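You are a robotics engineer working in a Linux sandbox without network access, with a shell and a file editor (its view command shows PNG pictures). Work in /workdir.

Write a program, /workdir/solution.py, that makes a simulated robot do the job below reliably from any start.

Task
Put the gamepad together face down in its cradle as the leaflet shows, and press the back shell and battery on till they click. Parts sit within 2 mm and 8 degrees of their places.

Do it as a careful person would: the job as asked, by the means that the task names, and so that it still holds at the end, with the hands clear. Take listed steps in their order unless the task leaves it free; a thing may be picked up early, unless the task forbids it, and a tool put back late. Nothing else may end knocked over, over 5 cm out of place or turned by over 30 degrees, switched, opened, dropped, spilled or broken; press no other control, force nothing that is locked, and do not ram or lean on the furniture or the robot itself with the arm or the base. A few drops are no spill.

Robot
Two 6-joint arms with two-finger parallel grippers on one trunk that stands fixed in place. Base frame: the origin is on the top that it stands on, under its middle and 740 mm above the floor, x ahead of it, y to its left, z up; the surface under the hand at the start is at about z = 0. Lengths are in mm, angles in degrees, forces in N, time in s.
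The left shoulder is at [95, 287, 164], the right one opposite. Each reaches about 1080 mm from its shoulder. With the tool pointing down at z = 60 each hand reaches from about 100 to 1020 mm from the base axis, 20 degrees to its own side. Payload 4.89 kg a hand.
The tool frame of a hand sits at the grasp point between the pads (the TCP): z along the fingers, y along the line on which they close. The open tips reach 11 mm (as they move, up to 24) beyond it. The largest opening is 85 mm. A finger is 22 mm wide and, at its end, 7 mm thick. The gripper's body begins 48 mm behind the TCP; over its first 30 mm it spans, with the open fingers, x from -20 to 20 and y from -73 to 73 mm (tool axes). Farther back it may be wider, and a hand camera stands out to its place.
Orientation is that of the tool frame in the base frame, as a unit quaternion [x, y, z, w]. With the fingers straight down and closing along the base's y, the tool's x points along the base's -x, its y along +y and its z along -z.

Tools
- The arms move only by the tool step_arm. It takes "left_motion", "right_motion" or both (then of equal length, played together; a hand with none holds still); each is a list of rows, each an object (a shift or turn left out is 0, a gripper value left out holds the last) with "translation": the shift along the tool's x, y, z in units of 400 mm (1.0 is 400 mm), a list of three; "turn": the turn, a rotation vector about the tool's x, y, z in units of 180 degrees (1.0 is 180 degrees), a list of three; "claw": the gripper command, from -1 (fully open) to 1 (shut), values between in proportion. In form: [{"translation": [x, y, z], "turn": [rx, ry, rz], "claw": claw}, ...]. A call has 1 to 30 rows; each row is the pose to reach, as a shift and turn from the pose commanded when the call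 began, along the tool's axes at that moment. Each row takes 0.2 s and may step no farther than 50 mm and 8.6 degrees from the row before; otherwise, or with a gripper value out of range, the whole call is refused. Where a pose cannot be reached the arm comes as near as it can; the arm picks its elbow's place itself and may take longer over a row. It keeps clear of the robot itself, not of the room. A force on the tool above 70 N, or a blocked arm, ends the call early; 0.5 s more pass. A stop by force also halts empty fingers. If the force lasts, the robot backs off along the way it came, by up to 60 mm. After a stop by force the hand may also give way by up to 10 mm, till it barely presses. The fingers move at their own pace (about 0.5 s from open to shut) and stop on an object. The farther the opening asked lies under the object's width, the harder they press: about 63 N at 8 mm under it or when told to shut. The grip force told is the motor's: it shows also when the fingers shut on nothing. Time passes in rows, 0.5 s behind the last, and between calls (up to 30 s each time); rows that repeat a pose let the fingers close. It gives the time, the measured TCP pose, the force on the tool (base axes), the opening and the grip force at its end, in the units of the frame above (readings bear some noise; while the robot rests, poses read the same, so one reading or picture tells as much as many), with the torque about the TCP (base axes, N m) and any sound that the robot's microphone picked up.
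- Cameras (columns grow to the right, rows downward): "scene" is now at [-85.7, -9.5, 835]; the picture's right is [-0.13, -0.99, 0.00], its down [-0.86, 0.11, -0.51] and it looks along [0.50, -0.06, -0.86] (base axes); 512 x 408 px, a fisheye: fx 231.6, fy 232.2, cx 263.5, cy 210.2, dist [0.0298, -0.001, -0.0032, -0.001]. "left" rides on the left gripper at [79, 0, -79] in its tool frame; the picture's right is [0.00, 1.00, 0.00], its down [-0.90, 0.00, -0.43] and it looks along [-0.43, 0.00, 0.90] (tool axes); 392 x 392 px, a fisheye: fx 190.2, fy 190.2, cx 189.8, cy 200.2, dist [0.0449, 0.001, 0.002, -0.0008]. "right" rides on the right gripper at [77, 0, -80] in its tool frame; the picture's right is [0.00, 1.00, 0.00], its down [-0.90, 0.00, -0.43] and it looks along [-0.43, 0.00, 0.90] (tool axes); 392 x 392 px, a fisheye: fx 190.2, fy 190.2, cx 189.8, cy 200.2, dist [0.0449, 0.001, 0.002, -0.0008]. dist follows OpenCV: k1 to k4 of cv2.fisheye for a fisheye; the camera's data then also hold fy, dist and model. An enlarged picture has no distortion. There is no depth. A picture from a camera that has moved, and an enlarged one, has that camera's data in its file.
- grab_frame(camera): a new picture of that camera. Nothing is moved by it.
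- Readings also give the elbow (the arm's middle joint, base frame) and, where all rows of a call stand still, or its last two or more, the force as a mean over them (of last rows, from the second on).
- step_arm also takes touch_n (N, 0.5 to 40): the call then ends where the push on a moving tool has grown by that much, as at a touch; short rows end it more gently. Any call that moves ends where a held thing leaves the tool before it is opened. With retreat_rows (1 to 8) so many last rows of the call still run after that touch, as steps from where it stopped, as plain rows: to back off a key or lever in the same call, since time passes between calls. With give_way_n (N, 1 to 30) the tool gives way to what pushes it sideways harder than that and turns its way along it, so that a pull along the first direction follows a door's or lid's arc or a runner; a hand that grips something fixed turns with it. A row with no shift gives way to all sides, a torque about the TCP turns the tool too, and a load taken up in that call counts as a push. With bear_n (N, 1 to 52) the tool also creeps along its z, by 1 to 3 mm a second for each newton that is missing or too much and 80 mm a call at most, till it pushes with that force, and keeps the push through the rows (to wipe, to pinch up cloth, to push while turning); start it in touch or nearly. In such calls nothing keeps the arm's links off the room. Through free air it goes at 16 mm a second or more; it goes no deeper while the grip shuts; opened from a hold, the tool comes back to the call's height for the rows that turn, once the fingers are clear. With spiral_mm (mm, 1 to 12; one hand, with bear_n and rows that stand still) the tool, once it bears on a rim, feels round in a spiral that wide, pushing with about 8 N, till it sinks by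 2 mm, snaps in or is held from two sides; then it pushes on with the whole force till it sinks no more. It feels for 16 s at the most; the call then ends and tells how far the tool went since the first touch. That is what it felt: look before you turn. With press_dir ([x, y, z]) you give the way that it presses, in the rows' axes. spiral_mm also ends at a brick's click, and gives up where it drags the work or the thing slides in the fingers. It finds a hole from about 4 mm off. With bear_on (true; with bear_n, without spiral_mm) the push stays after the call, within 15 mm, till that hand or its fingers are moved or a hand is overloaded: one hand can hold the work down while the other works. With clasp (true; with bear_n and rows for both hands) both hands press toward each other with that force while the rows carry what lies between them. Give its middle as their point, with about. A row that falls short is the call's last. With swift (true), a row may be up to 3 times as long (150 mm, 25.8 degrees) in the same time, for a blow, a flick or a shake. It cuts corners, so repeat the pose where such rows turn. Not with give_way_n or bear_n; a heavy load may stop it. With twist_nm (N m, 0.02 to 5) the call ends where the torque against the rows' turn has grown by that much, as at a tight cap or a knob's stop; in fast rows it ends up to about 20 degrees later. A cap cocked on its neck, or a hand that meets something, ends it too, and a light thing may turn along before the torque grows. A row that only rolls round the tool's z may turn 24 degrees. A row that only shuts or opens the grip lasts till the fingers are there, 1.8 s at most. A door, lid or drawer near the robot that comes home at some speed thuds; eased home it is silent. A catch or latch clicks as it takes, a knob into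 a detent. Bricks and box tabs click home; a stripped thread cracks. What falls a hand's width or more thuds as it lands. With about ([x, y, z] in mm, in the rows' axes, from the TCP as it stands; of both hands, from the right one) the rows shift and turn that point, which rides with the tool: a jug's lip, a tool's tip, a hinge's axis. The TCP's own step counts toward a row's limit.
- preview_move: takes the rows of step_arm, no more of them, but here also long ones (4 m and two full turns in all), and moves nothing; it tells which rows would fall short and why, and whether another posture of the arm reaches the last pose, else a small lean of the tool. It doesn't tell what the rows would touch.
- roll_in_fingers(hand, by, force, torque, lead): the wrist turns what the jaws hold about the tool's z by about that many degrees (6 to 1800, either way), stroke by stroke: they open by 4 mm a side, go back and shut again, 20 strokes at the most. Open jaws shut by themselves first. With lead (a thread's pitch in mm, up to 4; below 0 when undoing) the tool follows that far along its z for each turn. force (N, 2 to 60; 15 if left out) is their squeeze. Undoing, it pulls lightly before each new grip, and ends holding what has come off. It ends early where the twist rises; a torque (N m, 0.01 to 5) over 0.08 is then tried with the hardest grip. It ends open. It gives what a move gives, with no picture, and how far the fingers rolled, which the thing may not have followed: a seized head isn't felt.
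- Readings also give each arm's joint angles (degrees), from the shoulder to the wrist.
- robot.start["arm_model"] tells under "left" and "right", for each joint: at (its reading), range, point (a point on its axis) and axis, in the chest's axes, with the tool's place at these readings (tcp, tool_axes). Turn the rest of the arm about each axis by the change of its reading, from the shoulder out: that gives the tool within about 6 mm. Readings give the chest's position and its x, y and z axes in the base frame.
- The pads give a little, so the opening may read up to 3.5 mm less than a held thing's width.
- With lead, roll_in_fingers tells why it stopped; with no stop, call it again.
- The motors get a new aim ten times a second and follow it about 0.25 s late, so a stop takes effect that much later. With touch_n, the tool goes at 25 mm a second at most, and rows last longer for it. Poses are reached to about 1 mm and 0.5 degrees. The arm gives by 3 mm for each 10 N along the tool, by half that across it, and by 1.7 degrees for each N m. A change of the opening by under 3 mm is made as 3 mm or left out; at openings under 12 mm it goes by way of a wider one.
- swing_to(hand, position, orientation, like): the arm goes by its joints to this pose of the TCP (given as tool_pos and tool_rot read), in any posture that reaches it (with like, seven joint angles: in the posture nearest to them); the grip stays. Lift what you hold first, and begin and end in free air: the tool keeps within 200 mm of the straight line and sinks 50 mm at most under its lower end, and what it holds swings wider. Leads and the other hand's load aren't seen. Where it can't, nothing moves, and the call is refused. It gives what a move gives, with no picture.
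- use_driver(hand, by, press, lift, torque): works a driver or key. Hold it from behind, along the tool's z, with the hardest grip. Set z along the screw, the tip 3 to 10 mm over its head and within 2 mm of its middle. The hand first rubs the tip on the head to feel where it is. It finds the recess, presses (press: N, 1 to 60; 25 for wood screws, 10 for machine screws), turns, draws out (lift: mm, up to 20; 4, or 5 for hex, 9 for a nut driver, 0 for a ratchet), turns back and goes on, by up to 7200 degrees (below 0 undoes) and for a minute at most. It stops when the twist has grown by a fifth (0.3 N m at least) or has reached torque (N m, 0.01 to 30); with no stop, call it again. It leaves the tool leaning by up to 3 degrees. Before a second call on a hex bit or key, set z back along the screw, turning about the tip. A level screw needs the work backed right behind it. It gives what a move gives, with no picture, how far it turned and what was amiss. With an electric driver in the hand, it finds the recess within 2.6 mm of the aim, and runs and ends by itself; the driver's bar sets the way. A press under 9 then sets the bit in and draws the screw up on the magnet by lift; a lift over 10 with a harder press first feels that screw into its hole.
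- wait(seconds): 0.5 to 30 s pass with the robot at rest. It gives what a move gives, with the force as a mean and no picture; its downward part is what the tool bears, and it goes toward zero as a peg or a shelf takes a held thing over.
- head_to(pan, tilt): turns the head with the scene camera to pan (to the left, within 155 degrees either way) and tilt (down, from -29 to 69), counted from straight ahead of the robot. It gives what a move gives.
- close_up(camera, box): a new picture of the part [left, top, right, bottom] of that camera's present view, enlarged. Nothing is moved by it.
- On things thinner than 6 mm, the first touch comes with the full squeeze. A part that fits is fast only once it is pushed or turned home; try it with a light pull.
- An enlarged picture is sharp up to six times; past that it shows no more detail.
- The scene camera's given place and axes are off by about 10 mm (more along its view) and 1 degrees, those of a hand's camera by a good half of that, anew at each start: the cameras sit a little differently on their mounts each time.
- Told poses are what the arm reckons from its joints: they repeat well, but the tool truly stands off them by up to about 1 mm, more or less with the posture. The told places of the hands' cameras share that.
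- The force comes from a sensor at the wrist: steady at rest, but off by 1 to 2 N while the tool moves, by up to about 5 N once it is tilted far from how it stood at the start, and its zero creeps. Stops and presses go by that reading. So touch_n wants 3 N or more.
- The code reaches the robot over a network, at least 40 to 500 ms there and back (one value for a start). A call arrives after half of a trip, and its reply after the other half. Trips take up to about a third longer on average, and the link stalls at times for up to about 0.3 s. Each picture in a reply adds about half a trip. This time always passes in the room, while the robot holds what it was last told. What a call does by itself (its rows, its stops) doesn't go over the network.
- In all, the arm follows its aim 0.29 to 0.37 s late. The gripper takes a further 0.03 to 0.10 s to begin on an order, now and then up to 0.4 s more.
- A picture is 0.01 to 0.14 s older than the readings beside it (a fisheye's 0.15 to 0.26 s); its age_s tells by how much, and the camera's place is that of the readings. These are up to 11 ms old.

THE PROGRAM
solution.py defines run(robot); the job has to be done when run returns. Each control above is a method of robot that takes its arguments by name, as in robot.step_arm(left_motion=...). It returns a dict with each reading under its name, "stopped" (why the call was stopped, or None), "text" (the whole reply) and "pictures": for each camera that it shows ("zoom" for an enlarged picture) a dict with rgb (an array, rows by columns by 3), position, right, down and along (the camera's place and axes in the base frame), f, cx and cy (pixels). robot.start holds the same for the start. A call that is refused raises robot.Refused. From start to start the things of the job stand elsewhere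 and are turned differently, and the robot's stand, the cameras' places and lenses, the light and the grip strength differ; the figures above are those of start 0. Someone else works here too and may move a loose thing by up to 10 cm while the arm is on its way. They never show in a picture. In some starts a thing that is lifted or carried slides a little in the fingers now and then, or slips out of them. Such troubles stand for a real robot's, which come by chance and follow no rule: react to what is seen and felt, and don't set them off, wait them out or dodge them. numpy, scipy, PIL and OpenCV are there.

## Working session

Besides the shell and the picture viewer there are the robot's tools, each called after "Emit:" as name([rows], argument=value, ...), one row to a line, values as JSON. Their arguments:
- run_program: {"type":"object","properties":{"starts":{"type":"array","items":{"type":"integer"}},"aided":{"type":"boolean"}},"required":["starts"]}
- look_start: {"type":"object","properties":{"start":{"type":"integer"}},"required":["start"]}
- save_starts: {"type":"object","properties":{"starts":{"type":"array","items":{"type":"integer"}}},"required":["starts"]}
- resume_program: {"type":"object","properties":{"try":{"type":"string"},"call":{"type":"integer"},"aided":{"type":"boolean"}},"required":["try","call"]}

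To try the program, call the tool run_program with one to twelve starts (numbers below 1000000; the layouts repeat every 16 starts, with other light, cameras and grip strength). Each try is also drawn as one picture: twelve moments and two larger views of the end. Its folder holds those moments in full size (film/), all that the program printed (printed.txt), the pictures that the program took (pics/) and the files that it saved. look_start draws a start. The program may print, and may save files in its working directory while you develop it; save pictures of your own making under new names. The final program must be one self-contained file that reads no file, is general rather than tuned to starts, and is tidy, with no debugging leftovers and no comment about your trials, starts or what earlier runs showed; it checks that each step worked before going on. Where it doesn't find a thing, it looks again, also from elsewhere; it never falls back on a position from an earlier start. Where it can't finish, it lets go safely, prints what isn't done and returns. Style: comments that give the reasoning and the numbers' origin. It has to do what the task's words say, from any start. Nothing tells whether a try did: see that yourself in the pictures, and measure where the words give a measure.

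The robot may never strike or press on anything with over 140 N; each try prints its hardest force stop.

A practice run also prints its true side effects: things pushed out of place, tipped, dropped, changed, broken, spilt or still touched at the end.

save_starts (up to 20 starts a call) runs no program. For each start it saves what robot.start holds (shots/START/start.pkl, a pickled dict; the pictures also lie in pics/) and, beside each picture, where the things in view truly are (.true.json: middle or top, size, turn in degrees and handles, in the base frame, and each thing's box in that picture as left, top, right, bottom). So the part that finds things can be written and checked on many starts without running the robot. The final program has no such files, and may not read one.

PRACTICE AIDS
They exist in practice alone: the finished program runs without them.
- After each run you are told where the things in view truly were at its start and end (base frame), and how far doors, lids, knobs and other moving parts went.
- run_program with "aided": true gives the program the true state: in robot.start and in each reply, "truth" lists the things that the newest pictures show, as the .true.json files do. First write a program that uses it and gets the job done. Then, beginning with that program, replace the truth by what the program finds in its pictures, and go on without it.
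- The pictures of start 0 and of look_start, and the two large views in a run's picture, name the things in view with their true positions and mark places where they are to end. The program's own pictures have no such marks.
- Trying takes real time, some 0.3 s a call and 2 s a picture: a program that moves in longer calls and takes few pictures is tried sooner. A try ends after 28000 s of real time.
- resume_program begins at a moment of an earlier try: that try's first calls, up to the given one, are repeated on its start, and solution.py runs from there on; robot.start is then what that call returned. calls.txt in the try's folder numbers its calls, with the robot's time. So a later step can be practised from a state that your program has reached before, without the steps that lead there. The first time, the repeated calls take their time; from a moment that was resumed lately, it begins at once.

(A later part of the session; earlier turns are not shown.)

```bash
cd /workdir && cat src/g_work.py | tail -n +291; cat src/z_run.py src/aa_debug.py
```

```text
    def off_seat(self, pictures, kind, seat):
        bench, solid = self.bench, kind.solid
        place = bench.shell @ seat
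        others = [(other, T) for other, T in bench.gamepad() if other is not solid] + [(CRADLE, bench.cradle)]
        # In its seat a part is held sideways, so what the picture shows as a shift is mostly height.
        ways = doubt((0.3, 0.3, 2.0), 2.0)
        fit = refit(pictures, solid, place, ways, others)
        tilts = [rot(bearing(azimuth, 90), 150 / solid.radius) for azimuth in range(0, 360, 60)]
        guesses = [nudged(shifted(place, 5 * Z), apply(place, solid.middle), np.r_[0, 0, 0, rotvec(R)]) for R in [np.eye(3)] + tilts]
        rough = search_pose(pictures, solid, guesses, grid_of(1, 1, range(-3, 6)), 1.0, others)
        raised = max((refit(pictures, solid, guess.T, 2 * ways, others) for guess in rough[:2]), key=lambda fit: fit.support)
        if raised.support > fit.support + 0.05:
            fit = raised
        off = inv(place) @ fit.T
        note('CHECK', kind.name, off[:3, 3].round(2), rotvec(off[:3, :3]).round(1), 'support %.2f share %.2f' % (fit.support, fit.share), 'raised %.2f' % raised.support)
        return off if fit.support > 0.25 else None

    def press(self, point, force, leeway):
        """Presses on the point with the shut finger tips, harder and harder up to that force, till something snaps in."""
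        arm, snaps = self.arm, self.rig.snaps
        self.set_tips_on(point, leeway)
        for push in np.linspace(0, force, int(np.ceil(force / 13)) + 1)[1:]:
            if self.rig.snaps == snaps:
                stopped = arm.play([arm.aim] * 4, bear_n=float(push))
                note('press', push, arm.pose[:3, 3] - point - tip_depth(0) * Z, arm.force, stopped)
        arm.lift_off()

    def set_tips_on(self, point, leeway):
        """Touches the point with the shut fingers, turned so that they keep off what stands beside it."""
        present = yaw_and_lean(self.arm.pose[:3, :3])[0]
        terrain = Terrain(point, self.bench.things()).widened(1.0)
        yaws = sorted(range(-180, 180, 15), key=lambda yaw: abs(wrap(yaw - present)) / 100 - min(
            terrain.gaps(pose(point + tip_depth(0) * Z, tool_rotation(yaw))[None], hand_skin(0, 0))[0], 0) * 5)
        self.arm.touch_down(point, yaws, leeway)

    @staticmethod
    def sits(kind, off):
        """Whether a part that is so far off its seat is in it. The job allows 2 mm and 8 degrees; looking errs a little."""
        shift = apply(off, kind.solid.middle) - kind.solid.middle
        # The cross key's turn does not show, but it only gets down to its seat when turned right.
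        turn = tilt_of(off) if kind is CROSS else turn_between(kind.nearest(off, np.eye(4)), np.eye(4))
        return np.linalg.norm(shift[:2]) < 1.4 and -2.5 < shift[2] < 1.3 + kind.proud and turn < min(6.0, 150 / kind.solid.radius)

    def settle(self, kind, seat):
        """Sees to it that the part just let go sits in its seat. Tells whether it does."""
        for attempt in range(3):
            off = self.see_in_seat(kind, seat)
            if off is None:
                return False
            if self.sits(kind, off):
                return True
            if attempt < 2:
                rise = max(apply(off, kind.top)[2] - kind.top[2], 0)
                self.press(apply(self.bench.shell @ seat, kind.top) + Z * rise / 2, 6.0, rise / 2 + 3)
        return False

    def strays(self, steps):
        """Those of these parts that lie open to view, and from neither of two sides are seen to sit in their seats."""
        arm, bench = self.arm, self.bench
        terrain = Terrain(bench.shell[:3, 3], bench.gamepad())
        tops = [apply(bench.shell @ seat, kind.top) for kind, seat in steps]
        doubted = [step for step, top in zip(steps, tops) if step[0] is not FACE and terrain.at(top) < top[2] + 1]
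        middle, looks = apply(bench.shell, FACE.solid.middle), 0
        for side in (180, 0, 270, 90):
            if doubted and looks < 2 and arm.look_from(middle, middle + 215 * bearing(side, 22)):
                halves = [arm.zoom(apply(bench.shell, FACE.solid.corners[FACE.solid.corners[:, 1] * sign > -20]), 5) for sign in (1, -1)]
                keep('strays', self, halves, doubted)
                self.see_gamepad(halves)
                offs = [self.off_seat([halves[int(seat[1, 3] < 0)]], kind, seat) for kind, seat in doubted]
                doubted = [step for step, off in zip(doubted, offs) if off is None or not self.sits(step[0], off)]
                looks += 1
                note('STRAYS', [kind.name for kind, _ in doubted])
        return doubted if looks else []

    def click_home(self, kind, seat):
        """Presses the part on: catches take with up to 45 N, and 52 N is the most that the arm can bear on."""
        self.press(apply(self.bench.shell @ seat, kind.top) + Z * kind.proud / 2, 52.0, kind.proud / 2 + 3)

    # Parts that lie on their side, and mishaps

    def open_ground(self, kind, attitudes):
        """Goals on free places of the kit board, for the part in one of these attitudes, at best the first."""
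        bench = self.bench
        # A pad that is to topple may fall a little farther, which lets the hand lean more.
        drop = 11.0 if kind is PAD and 30 < tilt_of(attitudes[0]) < 90 else 3.5 + kind.berth
        for spot in bench.free_spots():
            poses, costs = [], []
            for R, yaw, S in itertools.product(attitudes, range(0, 360, 30), kind.symmetries[:1] + kind.symmetries[kind.spins:]):
                poses.append(lying_at(kind.solid, rot(Z, yaw) @ R, spot, spot[2]) @ S)
                # A part on its side is next taken from where its top points, so that had best be toward the arm.
                away = (rot(Z, yaw) @ R @ Z) @ unit((spot - self.arm.chain.base) * [1, 1, 0])
                costs.append(0.15 * abs(tilt_of(R) - tilt_of(attitudes[0])) + 2 * away * (tilt_of(R) > 30))
            yield Goal(poses, self.ground(kind, spot).raised(bench.loose_things()), drop, costs)

    def rearrange(self, kind, sighting):
        """Brings a part that cannot go straight in one step nearer to that.

        It is set down in the open: upright if one grip allows it, else on its side, else as it lies.
        Where its proper faces are out of reach, any grip has to do; where there is none, it is dragged out.
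        """
        stages = [(rolled(0, 10), False), ([sighting.T[:3, :3]], False)]
        if kind.small and kind is not PAD:
            stages.append(([sighting.T[:3, :3]], True))
        if tilt_of(sighting.T) > 105:
            # A pad cannot rest on its side: turned past upright, it topples onto its back.
            stages.insert(1, (rolled(60, 65, 70, 75, 80) if kind is PAD else rolled(80, 90, 70, 100, 110), False))
        for attitudes, rough in stages:
            for goal in self.open_ground(kind, attitudes):
                choice = self.choose(kind, sighting, goal, rough)
                if choice:
                    transfer, route, put = choice
                    self.take(kind, sighting, transfer, route)
                    self.set_down(put)
                    return
        self.drag(kind, sighting)

    def drag(self, kind, sighting):
        """Bears lightly on the part with the shut fingers, whose rubber holds it better than the table does, and moves it."""
        arm, middle = self.arm, apply(sighting.T, kind.solid.middle)
        move = roomier(kind, sighting, Terrain(middle, self.bench.things()))
        self.drags += 1
        if move is None or self.drags > 2:
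            # Any stir may leave it lying better; each goes another way than those before.
            move = np.r_[10 * bearing(heading(OPEN_PLACE - middle) + 137 * (self.drags - 1), 90), 0, 0, 0]
        top = np.r_[middle[:2], apply(sighting.T, kind.solid.corners)[:, 2].max()]
        # A part that is no higher than the board is touched on its outer side.
        self.set_tips_on(top + unit(move[:3]) * 4 * (top[2] < self.bench.cradle[2, 3] + 1.5), 5)
        note('drag', move)
        arm.play([arm.aim] * 2 + dragged(arm.aim, middle, move), bear_n=4, touch_n=12)
        arm.lift_off()
        self.last_seen = middle + move[:3]

    def set_down(self, put):
        """Lowers the held part onto the kit board, till it touches or the hand nearly does, and lets go."""
        arm, kind = self.arm, self.held.kind
        self.carry(shifted(put, 25 * Z))
        lowest = min(apply(arm.aim @ self.held.T, kind.solid.corners)[:, 2].min() + 3 - 3 * kind.berth,
                     apply(arm.aim, hand_skin(self.held.width, self.held.width))[:, 2].min() - 0.5 - kind.berth)
        self.lower(shifted(arm.aim, Z * (self.bench.cradle[2, 3] - lowest)), 9.0, 0.0)
        arm.move(shifted(arm.aim, 0.7 * Z))
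        self.let_go(PICK_GAPE, -25 * arm.pose[:3, 2] + 15 * Z)

    def free_hand(self):
        """After a mishap: lifts the hand clear, and sets down whatever it still holds."""
        arm, held = self.arm, self.held
        if held:
            self.last_seen = apply(arm.pose @ held.T, held.kind.solid.middle)
            if not self.holding():
                arm.play([arm.aim] * 2, max(held.width, arm.opening) + RELEASE_GAPE)
                self.held = None
                self.last_seen[2] = Terrain(self.last_seen, self.bench.things()).at(self.last_seen) + held.kind.solid.middle[2]
        arm.play(straight(arm.aim, shifted(arm.aim, Z * max(0, CARRY_Z - arm.aim[2, 3])), 10))
        if self.held:
            for goal in self.open_ground(held.kind, rolled(0)):
                for _, put in goal.options(Grasp(inv(held.T), held.width)):
                    if arm.can_stand(put) and arm.plan(shifted(put, 25 * Z), [put], height=CARRY_Z):
                        return self.set_down(put)
            raise Failed('there is no place to set the %s down' % held.kind.name)

    def bring(self, kind, seat):
        """Finds a part of this kind and does what it needs next.

        Tells whether it is then seen to be in. For a part that clips on, only its snap tells that.
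        """
        bench = self.bench
        if self.misses == 3:
            # What three grips in a row have missed may only look like the part, so other spots come first.
            bench.passed_over.setdefault(kind, []).append(self.last_seen)
            self.last_seen, self.misses = None, 0
        sighting = bench.find(kind, self.last_seen)
        self.last_seen = apply(sighting.T, kind.solid.middle)
        place = bench.shell @ seat
        if not self.sits(kind, inv(place) @ sighting.T):
            if kind is CROSS and self.left_at is not None and distance(self.left_at, sighting.T) < 4 and tilt_of(sighting.T) < 10:
                sighting.T = pose(sighting.T[:3, 3], levelled(self.left_at)[:3, :3])
            goal = Goal([place @ S for S in kind.symmetries], self.ground(kind, place[:3, 3]), kind.drop)
            choice = tilt_of(sighting.T) < 40 and self.choose(kind, sighting, goal)
            if not choice:
                self.rearrange(kind, sighting)
                return False
            transfer, route, put = choice
            self.take(kind, sighting, transfer, route)
            if kind is CROSS:
                self.see_arms()
                if not goal.options(Grasp(inv(self.held.T), self.held.width)):
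                    raise Failed('as the cross key is turned, the fingers would meet the pins round its seat')
            self.put_in(seat, put)
            if not self.settle(kind, seat):
                return False
        if kind.proud:
            self.click_home(kind, seat)
        return not kind.proud

    def fit(self, kind, seat, last_seen=None):
        """Brings a part of this kind into its seat (in the face shell's frame), trying again after mishaps."""
        self.start_afresh(last_seen)
        note('=====', kind.name, 't', self.rig.reading['t'])
        snaps, done = self.rig.snaps, False
        # A part that lies badly takes up to five rounds; the others are for mishaps.
        for attempt in range(20):
            try:
                done = self.bring(kind, seat)
            except Lost:
                raise
            except MISHAPS as trouble:
                print('%s: %s' % (kind.name, trouble))
                note('TROUBLE', trouble if isinstance(trouble, Failed) else _tb.format_exc())
                self.free_hand()
            if done or kind.proud and self.rig.snaps > snaps:
                self.bench.fitted.append((kind.solid, seat))
                return
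        raise Failed('the %s could not be put in' % kind.name)

    def refit_strays(self, steps):
        """Before these parts are covered, sees to it that none has been knocked out of its seat."""
        bench = self.bench
        for kind, seat in self.strays(steps):
            print('%s: it is no longer seen in its seat' % kind.name)
            bench.fitted = [(solid, T) for solid, T in bench.fitted if T is not seat]
            self.fit(kind, seat, apply(bench.shell @ seat, kind.solid.middle))

    def let_go_safely(self):
        """Sets down what the hand holds: on a free place, else right where it is."""
        try:
            self.free_hand()
        except Failed:
            if self.held:
                arm = self.arm
                arm.play(straight(arm.aim, shifted(arm.aim, -Z * (arm.aim[2, 3] - 15)), 4), touch_n=TOUCH_N)
                self.let_go(PICK_GAPE, 50 * Z)


# ---------------------------------------------------------------------------
# The job
# ---------------------------------------------------------------------------

# The leaflet's steps in their order, each part with its seat in the face shell's frame: the seats are
# the shell's holes, rings, slots and pins. The outer button goes first, as it has the least room.
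STEPS = [(FACE, flat(0, 0, 0)),
         (BUTTONS['green'], flat(6, 60.5, -2.6)), (BUTTONS['white'], flat(18, 0, -2.6)),
         (BUTTONS['orange'], flat(18.5, 48, -2.6)), (BUTTONS['blue'], flat(6, 35.5, -2.6)),
         (BUTTONS['pink'], flat(-6.5, 48, -2.6)),
         (STRIP, flat(-3, 0, -2.5)), (CROSS, flat(6, -48, -2.6)),
         (MOTOR, flat(-26.3, 52.8, 2.5)), (MOTOR, flat(-26.3, -52.8, 2.5)),
         (KEY, flat(37, 39.75, 2.5)), (KEY, flat(37, -39.75, 2.5)),
         (PAD, flat(6, 48, 10.4)), (PAD, flat(6, -48, 10.4)),
         (CIRCUIT, flat(8, 0, 15)), (BACK, flat(0, 0, 10.2)), (BATTERY, flat(12, 0, 24.4))]


def run(robot):
    np.set_printoptions(suppress=True, precision=2); note('start')
    rig, fitter, done = Rig(robot), None, 0
    try:
        # The right arm does all the work, so the left one goes out of its way.
        rig.left.park()
        fitter = Fitter(rig)
        for kind, seat in STEPS:
            if kind in (PAD, CIRCUIT, BACK) and kind is not STEPS[done - 1][0]:
                fitter.refit_strays(STEPS[:done])
            fitter.fit(kind, seat)
            done += 1
        print('The gamepad is put together; the back shell and the battery have clicked.')
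    except MISHAPS as trouble:
        note('FAILED', _tb.format_exc())
        print('Stopped: %s. Not done: %s.' % (trouble, ', '.join(kind.name for kind, _ in STEPS[done:])))
    try:
        if fitter:
            fitter.let_go_safely()
        rig.right.withdraw()
    except MISHAPS as trouble:
        print('The hand could not withdraw: %s.' % trouble)
    note('END', rig.reading['t'])


import traceback as _tb, time as _time, pickle as _pickle, hashlib as _hashlib
_T0 = _time.time()
def note(*a):
    with open('log.txt', 'a') as f: print('[%4d]' % (_time.time() - _T0), *a, file=f)
def shown(T): return '%s y%.1f t%.1f' % (np.round(T[:3, 3], 2).tolist(), heading(T[:3, 0]), tilt_of(T))
def _names():
    g = globals()
    names = {id(v): k for k, v in g.items() if isinstance(v, (type, Solid, Kind)) and getattr(v, '__module__', None) == Solid.__module__}
    names.update({id(v.solid): k + '.solid' for k, v in g.items() if isinstance(v, Kind)})
    names.update({id(v): 'BUTTONS[%r]' % k for k, v in BUTTONS.items()})
    names.update({id(v): 'Bench.' + k for k, v in vars(Bench).items() if isinstance(v, Solid)})
    return names
class _Keeper(_pickle.Pickler):
    def persistent_id(self, o):
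        if id(o) in self.names: return ('name', self.names[id(o)])
        if isinstance(o, Rig): return ('name', 'None')
        if isinstance(o, Overhead): return ('over', o.source, o.low, len(o.rgb))
        if isinstance(o, Picture): return ('pic', _hashlib.md5(o.rgb.tobytes()).hexdigest(), o.camera, o.f, o.centre, o.dist, o.tool, o.opening, o.white)
        if isinstance(o, dict) and 'rgb' in o: return ('name', 'None')
_KEPT = [0]
def keep(tag, *things):
    _KEPT[0] += 1
    with open('k%03d_%s.pkl' % (_KEPT[0], tag), 'wb') as f:
        k = _Keeper(f); k.names = _names(); k.dump(things)
    print('       kept', _KEPT[0], tag) if False else None
```

```bash
cd /workdir && cat src/e_bench.py; cat t47.py t_chip.py
```

```text
# ---------------------------------------------------------------------------
# The bench: the cradle, the cameras' true places, and where the parts lie
# ---------------------------------------------------------------------------

def spot_cradle(picture):
    """A rough pose of the cradle: the blue frame of its size that the picture shows in front of the leaflet."""
    low, cell = np.array([100.0, -450.0]), 2.0
    image, shown = from_above(picture, low, (480, 450), BOARD_TOP + 15, cell)
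    r, g, b = np.moveaxis(image.astype(float) + 10, -1, 0)
    blue = cv2.morphologyEx((shown & (b > 1.3 * r) & (b > 1.1 * g)).astype(np.uint8), cv2.MORPH_CLOSE, np.ones((3, 3)))
    for contour in cv2.findContours(blue, cv2.RETR_EXTERNAL, cv2.CHAIN_APPROX_NONE)[0]:
        corners = cv2.boxPoints(cv2.minAreaRect(contour))[:, ::-1] * cell + low
        short, long = sorted([corners[1] - corners[0], corners[2] - corners[1]], key=np.linalg.norm)
        if 80 < np.linalg.norm(short) < 125 and 150 < np.linalg.norm(long) < 205:
            return flat(*corners.mean(0), BOARD_TOP, wrap(heading(long) + 90, 180))
    return None


def find_cradle(rig):
    arm = rig.right
    for x, y in ((380, 0), (380, -130), (380, 130), (300, 0)):
        route = arm.plan(pose((x, y, 260), tool_rotation(0, 10)), opening=85, height=OVER_ALL_Z)
        if not route:
            continue
        arm.go(route, 85)
        T = spot_cradle(arm.grab())
        if T is not None:
            picture = arm.zoom(apply(T, CRADLE.corners), 30)
            guesses = [T @ flat(0, 0, 0, turn + side) for turn in (-6, -3, 0, 3, 6) for side in (0, 180)]
            return search_pose([picture], CRADLE, guesses, grid_of(20, 2, (-16, -8, 0, 8, 16)), 3.0)[0].T
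    raise Failed('the cradle is not to be seen')


def calibrate(arm, T):
    """Learns the hand camera's true place from views of the cradle, whose pose it gives."""
    middle = apply(T, CRADLE.middle)
    pictures, correction = [], np.eye(4)
    for yaw, azimuth, tilt in ((0, 180, 25), (0, 0, 15), (-60, 60, 25), (60, 270, 30), (120, 250, 20), (180, 0, 30), (180, 120, 15)):
        if not arm.look_from(middle, middle + 215 * bearing(azimuth, tilt), [yaw]):
            continue
        picture = arm.zoom(apply(T, CRADLE.corners), 10)
        # Seen from each place by itself, the cradle gives the camera's place there.
        picture.camera = picture.told @ correction
        seen = search_pose([picture], CRADLE, [T], grid_of(14, 1.5, (-12, -6, 0, 6, 12)), 2.0)[0]
        seen = fit_pose([picture], CRADLE, seen.T)
        if seen.support > 0.22:
            pictures.append((picture, inv(seen.T) @ picture.camera))
            correction, T = reconcile(pictures, T)
    if len(pictures) < 4:
        raise Failed('the %s camera could not be calibrated' % arm.side)
    # Pictures hardly tell how far the camera sits behind the finger tips; a touch on the cradle's floor does.
    floor = apply(T, [10, 0, CRADLE_FLOOR])
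    yaw = yaw_and_lean(arm.pose[:3, :3])[0]
    correction, T = reconcile(pictures, T, arm.feel_height(floor, yaw + np.array([0, -40, 40, -80, 80]), 7) - CRADLE_FLOOR)
    arm.correction, T = fit_camera([picture for picture, _ in pictures], CRADLE, T, correction)
    return T


def reconcile(pictures, T, felt=None):
    """The camera's correction and the cradle's pose that best agree with where each view put the camera."""
    def misses(x):
        correction, place = pose(x[:3], rot(x[3:6])), flat(*x[6:])
        offs = [apply(picture.told @ correction @ inv(seen), CRADLE.corners[:8]) - apply(place, CRADLE.corners[:8])
                for picture, seen in pictures]
        # The mounts are told to be some 6 mm and 0.6 degrees off.
        return np.r_[np.ravel(offs), x[:3] / 6, x[3:6] / 0.6, (x[8] - BOARD_TOP) / 3 if felt is None else (x[8] - felt) / 0.01]

    x = least_squares(misses, np.r_[np.zeros(6), T[:3, 3], heading(T[:3, 0])]).x
    return pose(x[:3], rot(x[3:6])), flat(*x[6:])


def table_white(pictures):
    """The colour that the camera gives to the pale table and shells: the brighter of the greyish pixels."""
    pixels = np.vstack([picture.rgb.reshape(-1, 3) for picture in pictures]).astype(float)
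    pixels = pixels[(pixels.max(1) < 250) & (pixels.min(1) > 0.6 * pixels.max(1))]
    return np.median(pixels[pixels.sum(1) >= np.percentile(pixels.sum(1), 60)], 0)


class Terrain:
    """The heights of the things round a place."""

    CELL, HALF = 0.5, 180.0

    def __init__(self, centre, things):
        self.low = np.asarray(centre[:2]) - self.HALF
        self.height = np.zeros((int(2 * self.HALF / self.CELL),) * 2, np.float32)
        slices = []
        for solid, T in things:
            # What overhangs, like the pole's plate, is no ground.
            for outline, z0, z1, holes in (prism for prism in solid.prisms if prism[1] < 80):
                for z in [z1] if tilt_of(T) < 3 else np.linspace(z0, z1, int(z1 - z0) + 2):
                    slices.append([apply(T, np.c_[contour, np.full(len(contour), z)]) for contour in [outline, *holes]])
        for contours in sorted(slices, key=lambda contours: contours[0][:, 2].max()):
            cells = [np.round((c[:, 1::-1] - self.low[::-1]) / self.CELL * 8).astype(np.int32) for c in contours]
            cv2.fillPoly(self.height, cells, float(contours[0][:, 2].max()), shift=3)

    def cells(self, points):
        cells = np.clip((points[..., :2] - self.low) / self.CELL + 0.5, 0, len(self.height) - 1).astype(np.int32)
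        return cells[..., 0], cells[..., 1]

    def at(self, points):
        return self.height[self.cells(points)]

    def raised(self, points):
        """A copy in which the ground reaches up to these points."""
        other = copy.copy(self)
        other.height = self.height.copy()
        np.maximum.at(other.height, self.cells(points), points[:, 2])
        return other

    def widened(self, margin, higher=0.0):
        other = copy.copy(self)
        size = 2 * int(round(margin / self.CELL)) + 1
        other.height = cv2.dilate(self.height, cv2.getStructuringElement(cv2.MORPH_ELLIPSE, (size, size))) + higher
        return other

    def gaps(self, poses, points):
        """For each pose, how far these points of the posed thing stay over the ground."""
        world = points @ np.swapaxes(poses[:, :3, :3], 1, 2) + poses[:, None, :3, 3]
        return (world[..., 2] - self.at(world)).min(1)


class Sighting:
    """A part's pose, and points in the things that stand round it."""

    def __init__(self, T, clutter):
        self.T, self.clutter = T, clutter


class Bench:
    """What stands where, and the search for the parts."""

    # The middles of the survey's views from the kit board's middle, and the sides from which they
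    # are first taken: the board's edges then hide nothing that lies against them.
    SURVEY = ((25, -220, 90), (25, 10, 180), (25, 240, 90), (-225, 240, 270), (-225, 10, 90), (-225, -220, 90))
    POLE = Solid([(circle(0, 0, 49), 0, 50), (circle(0, 0, 34), 50, 500), (rectangle(-40, 78, -36, 36), 85, 110)], 20.0, 5.0)
    FOOT = Solid([(circle(0, 0, 90), 0, 25), (circle(0, 0, 68), 25, 240)], 20.0, 5.0)
    TUB = Solid([(rectangle(-122, 62, 351, 540), 0, 50)], 20.0, 5.0)    # the rag tub beside the kit board

    def __init__(self, rig):
        self.arm = rig.right
        rough = find_cradle(rig)
        rig.wall_y = rough[1, 3] - 630    # the side wall stands 330 mm from the kit board's end
        self.cradle = calibrate(self.arm, rough)
        self.board = self.cradle @ flat(65, 0, -BOARD_TOP)
        self.posts = [(self.POLE, np.eye(4)), (self.TUB, self.board)]
        self.posts += [(self.FOOT, pose(arm.chain.base)) for arm in (rig.left, rig.right)]
        self.nest = flat(0, 0, 13)                   # the face shell's pose on the cradle's ledge,
        self.shell = self.cradle @ self.nest         # and in the base frame as the arm last saw it
        self.fitted = []                             # solids in the gamepad so far, in the face shell's frame
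        self.surveys, self.views, self.vacated, self.leads, self.passed_over = 0, [], [], {}, {}

    def gamepad(self):
        return [(solid, self.shell @ T) for solid, T in self.fitted]

    def kit(self):
        return [(BOARD, self.board), (CRADLE, self.cradle)] + self.gamepad()

    def things(self):
        return self.kit() + self.posts

    def near(self, point, reach=60.0):
        """The known things that may hide something at this point."""
        return [(solid, T) for solid, T in self.things()
                if np.linalg.norm(apply(T, solid.middle) - point) < solid.radius + reach]

    def in_sight(self, eye, target):
        ring = target + np.c_[circle(0, 0, 10)[::6], np.zeros(6)]
        return not any(solid.hides(apply(inv(T), ring), apply(inv(T), eye)).any() for solid, T in self.posts)

    def survey(self):
        """Looks over the whole work place, each time from other sides."""
        shots = []
        for x, y, side in self.SURVEY:
            centre = apply(self.board, [x, y, 5])
            sides = [side + 120 * self.surveys + turn for turn in (0, 180, 90, 270)]
            if any(self.arm.look_from(centre, centre + 340 * bearing(side, 22)) for side in sides):
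                shots.append((self.arm.zoom(centre + np.c_[rectangle(-130, 130, -130, 130), np.zeros(4)]), centre))
        if not self.surveys:
            self.arm.white[:] = table_white([picture for picture, _ in shots[:3]])
        self.views = [Overhead(picture, centre, 150, self.board) for picture, centre in shots]
        self.surveys += 1
        self.vacated, self.leads = [], {}
        keep('survey', self)

    def likely_spots(self, kind):
        """Where the survey shows something like this part, the most like it first."""
        # At first the cradle is passed over; later a part may have fallen into it.
        known = self.posts + self.vacated + ([(CRADLE, self.cradle)] + self.gamepad() if self.surveys < 2 else self.gamepad()[1:])
        blur, leads = (2.0 if kind.small else 3.5), []
        for view in self.views:
            for spot in view.spots(kind, known):
                x, y, _ = apply(inv(self.board), [*spot, 0])
                if x < 170 and abs(y) < 365:
                    level = BOARD_TOP * (abs(x) < 130 and abs(y) < 300) + 0.7 * kind.stand
                    guesses = [lying_at(kind.solid, R, spot, level) for roll in kind.rolls for R in kind.attitudes(roll)]
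                    shifts = grid_of(14 if kind.small else 35, blur)
                    rough = search_pose([view.source], kind.solid, guesses, shifts, blur, colours=kind.colours)[0]
                    fit = fit_pose([view.source], kind.solid, rough.T, LYING, (3.0, 2.0, 1.0, 0.6))
                    middle = apply(fit.T, kind.solid.middle)
                    doubted = any(np.linalg.norm((middle - other)[:2]) < 12 for other in self.passed_over.get(kind, ()))
                    leads.append((judged([view.source], kind, fit).score + view.stands_alone(kind, fit.T) - 0.3 * doubted, middle))
        return spread([middle for _, middle in sorted(leads, key=lambda lead: -lead[0])], 14)

    def find(self, kind, last_seen=None):
        """Finds a loose part of this kind: where it was last seen, else by the survey, else by new ones."""
        sighting = self.examine(kind, last_seen) if last_seen is not None else None
        for search, tries in enumerate((5, 6, 8, 8, 8)):
            if sighting:
                break
            if search or not self.views or last_seen is not None:
                self.survey()
            # In the end, the spots that were passed over get a second look, from other sides.
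            if search == 3:
                self.passed_over[kind] = []
            if kind not in self.leads:
                self.leads[kind] = self.likely_spots(kind)
            leads = self.leads[kind]
            while leads and tries and not sighting:
                spot = leads.pop(0)
                if all(np.linalg.norm((apply(T, solid.middle) - spot)[:2]) > 10 for solid, T in self.vacated):
                    sighting, tries = self.examine(kind, spot), tries - 1
                    self.passed_over.setdefault(kind, []).extend([] if sighting else [spot])
        if not sighting:
            raise Lost('the %s is not to be found' % kind.name)
        self.vacated.append((kind.solid, sighting.T))
        return sighting

    def look_round(self, spot, distance, margin):
        """Pictures of the spot from three sides."""
        inward = heading(apply(self.board, [-20, -50, 0]) - spot) + 25 * (self.surveys % 3 - 1)
        pictures = []
        for side in (-80, 0, 80, 180, 130, -130, 40, -40):
            eyes = [spot + distance * bearing(inward + side, tilt) for tilt in (32, 15)]
            if any(self.in_sight(eye, spot) and self.arm.look_from(spot, eye) for eye in eyes):
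                pictures.append(self.arm.zoom(spot, margin))
                if len(pictures) == 3:
                    break
        return pictures

    def examine(self, kind, spot):
        """Looks closely whether a loose part of this kind lies at the spot."""
        radius = kind.solid.radius
        pictures = self.look_round(spot, 195 if kind.small else 260, radius + 28)
        if len(pictures) < 2:
            return None
        heights = Terrain(spot, self.things()).at(spot + grid_of(radius + 12, 2)).round()
        levels, counts = np.unique(heights[heights < 48], return_counts=True)
        levels = list(levels[counts > 0.04 * len(heights)][:4]) or [0.0]
        uneven = len(levels) > 1
        levels += [BOARD_TOP + kind.stand] * (kind.stand > 0)
        others = self.near(spot)
        fit = recognise(pictures, kind, spot, 14, levels, others)
        if np.linalg.norm((apply(fit.T, kind.solid.middle) - spot)[:2]) > 12:
            # From the search's rim a fit may slide onto the part's outline without finding its turn.
            spot = apply(fit.T, kind.solid.middle)
            fit = max(fit, recognise(pictures, kind, spot, 8, levels, others), key=lambda fit: fit.score)
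        if fit.share < 0.55 and (uneven or fit.inside > 0.4):
            fit = max(fit, recognise(pictures, kind, spot, 14, levels, others, leaning=True), key=lambda fit: fit.score)
        note('examine', kind.name, spot.round(), '->', shown(fit.T), 'support %.2f inside %.2f score %.2f' % (fit.support, fit.inside, fit.score))
        keep('examine', self, pictures, kind, spot, fit.T)
        fit.T = kind.upright(fit.T)
        if kind is PAD and not shows_pills(pictures, fit.T):
            fit.T = fit.T @ pose((0, 0, 2.9), rot(X, 180))
        if not self.convincing(pictures, kind, fit, others):
            return None
        return Sighting(shifted(fit.T, -Z * (self.hovering(kind, fit.T) or 0)), self.clutter(pictures, kind, fit.T))

    def hovering(self, kind, T):
        """How far a part that rests on the table or the kit board seems to be over it; None if it rests on something else."""
        gaps = apply(T, kind.solid.corners)[:, 2].min() - self.board[2, 3] - np.array([0, BOARD_TOP])
        return next((gap for gap in gaps if abs(gap) < 2.5), None)

    def convincing(self, pictures, kind, fit, others):
        """Whether the fit shows a loose part of this kind, and not one that is much like it."""
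        middle = apply(fit.T, kind.solid.middle)
        # The arm's error differs from view to view, so each picture may shift the part a little.
        # Something unknown may stand before the part in one of them, so the best two count.
        share = np.mean(sorted(refit([picture], kind.solid, fit.T, doubt(0.3, 0.3), others).share for picture in pictures)[-2:])
        core = apply(fit.T, (kind.solid.middle + kind.solid.points) / 2)
        sunk = np.any([solid.contains(apply(inv(T), core)) for solid, T in self.things()], 0).mean()
        note('  share %.2f sunk %.2f' % (share, sunk))
        # Heights are seen to about a millimetre: a fit that dips deeper into the board or the table is of something flatter.
        points = apply(inv(self.board) @ fit.T, kind.solid.points)
        dip = (BOARD_TOP * (np.abs(points[:, :2]) < BOARD.high[:2] - 2).all(1) - points[:, 2]).max()
        if share < 0.46 or fit.inside < 0.4 or sunk > 0.5 or dip > 2.2:
            return False
        if any(solid is kind.solid and np.linalg.norm(apply(T, solid.middle) - middle) < 5 for solid, T in self.gamepad()):
            return False
        if kind.solid is BUTTON and any(colour_match(pictures, other, fit.T)[0] > fit.inside for other in BUTTONS.values()):
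            return False
        rivals = {MOTOR: [BUTTONS['white']], BUTTONS['white']: [MOTOR], STRIP: [MOTOR]}.get(kind, [])
        level = apply(fit.T, kind.solid.corners)[:, 2].min()
        return all(recognise(pictures, rival, middle, 8, [level], others).support < fit.support for rival in rivals)

    def clutter(self, pictures, kind, T):
        """Points round a part at which every picture shows something other than the ground or the part."""
        middle = apply(T, kind.solid.middle)
        reach = int(kind.solid.radius + 35)
        ground = BOARD_TOP * (np.abs(apply(inv(self.board), middle)[:2]) < [130, 300]).all()
        points = middle * [1, 1, 0] + grid_of(reach, 1, ground + np.array([4, 9, 14, 19]))
        filled, empty = np.zeros(len(points), int), np.zeros(len(points), bool)
        for picture in pictures:
            view = Overhead(picture, middle, reach + 15, self.board)
            cells = view.cells(points)
            telling, foreign = view.without(view.shown, [(kind.solid, T)])[cells], view.foreign[cells]
            filled += telling & foreign
            empty |= telling & ~foreign
        return points[(filled >= 2) & ~empty] + 2 * Z

    def cleared(self):
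        """The parts that have been taken since the survey and have left no bars or post behind."""
        return [(solid, T) for solid, T in self.vacated if solid not in (FACE.solid, PAD.solid, CIRCUIT.solid)]

    def loose_things(self):
        """Points over what the survey shows to lie about, as high as the tallest part."""
        cells = np.vstack([view.low + np.argwhere(view.without(view.foreign, self.cleared() + self.kit()[1:])) for view in self.views])
        return np.c_[cells, np.full(len(cells), self.cradle[2, 3] + 18)]

    def free_spots(self):
        """Places on the kit board with room to set a part down, first those that the arm reaches from all sides."""
        spots = apply(self.board, [[x, y, BOARD_TOP] for x in range(-90, 91, 15) for y in range(-90, 256, 15)])
        room = np.full(len(spots), np.inf)
        for view in self.views:
            taken = view.without(view.odd, self.cleared())
            away = cv2.distanceTransform((~taken).astype(np.uint8), cv2.DIST_L2, 3)[view.cells(spots)]
            room = np.where(view.inside(view.project(spots)), np.minimum(room, away), room)
        merit = np.minimum(np.nan_to_num(room, posinf=0), 50) - 0.03 * np.linalg.norm((spots - OPEN_PLACE)[:, :2], axis=1)
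        return spread(spots[np.argsort(-merit)], 35)[:4]
exec(open('dev.py').read())
import sys
for n in sys.argv[2:]:
    f,kind,s,poses,tool,joints=K(sys.argv[1],int(n))
    b=f.bench
    print(n,kind.name,show(s.T),len(s.clutter),'goal',poses[0][:3,3], len(f.shunned))
    terrain=Terrain(s.T[:3,3],b.things())
    goal=Goal(poses,f.ground(kind,poses[0][:3,3]),3.5+kind.berth)
    t0=time.time(); tr=transfers(kind,s,terrain,goal,tool)
    print(len(tr),'%.1f s'%(time.time()-t0))
    seen=[]
    for t in tr:
        if any(turn_between(t.take,T)<14 for T in seen): continue
        seen.append(t.take); y,l=yaw_and_lean(t.take[:3,:3])
        if len(seen)<5: print('  %.1f (%.1f) w%d d%d yaw %.0f lean'%(t.cost,t.grasp.cost,t.grasp.width,t.grasp.depth,y),l.round(),'axis',t.take[:3,2].round(2),'put lean',yaw_and_lean(t.puts[0][:3,:3])[1].round())


def run(robot):
    np.set_printoptions(suppress=True, precision=2); note('start')
    g = robot.grab_frame(camera='right')['pictures']['right']; robot.start['pictures'] = {'left': g, 'right': g}
    rig = Rig(robot); f = Fitter(rig); b = f.bench; arm = f.arm
    b.fitted = [(k.solid, s) for k, s in STEPS[:14]]
    kind, seat = STEPS[14]
    everything = kind.pinches
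    for pinches in (everything[3:4], everything[4:5], everything[5:], everything):
        s = b.find(kind, f.last_seen); f.last_seen = apply(s.T, kind.solid.middle)
        kind.pinches = everything[:3]
        for goal in f.open_ground(kind, rolled(0)):
            choice = f.choose(kind, s, goal)
            if choice:
                t, route, put = choice
                f.take(kind, s, t, route); f.set_down(put); break
        else:
            print('no set-down')
        kind.pinches = pinches
        f.fit(kind, seat, f.last_seen)
        print('fitted', rig.reading['t'])
        b.fitted.pop()
```

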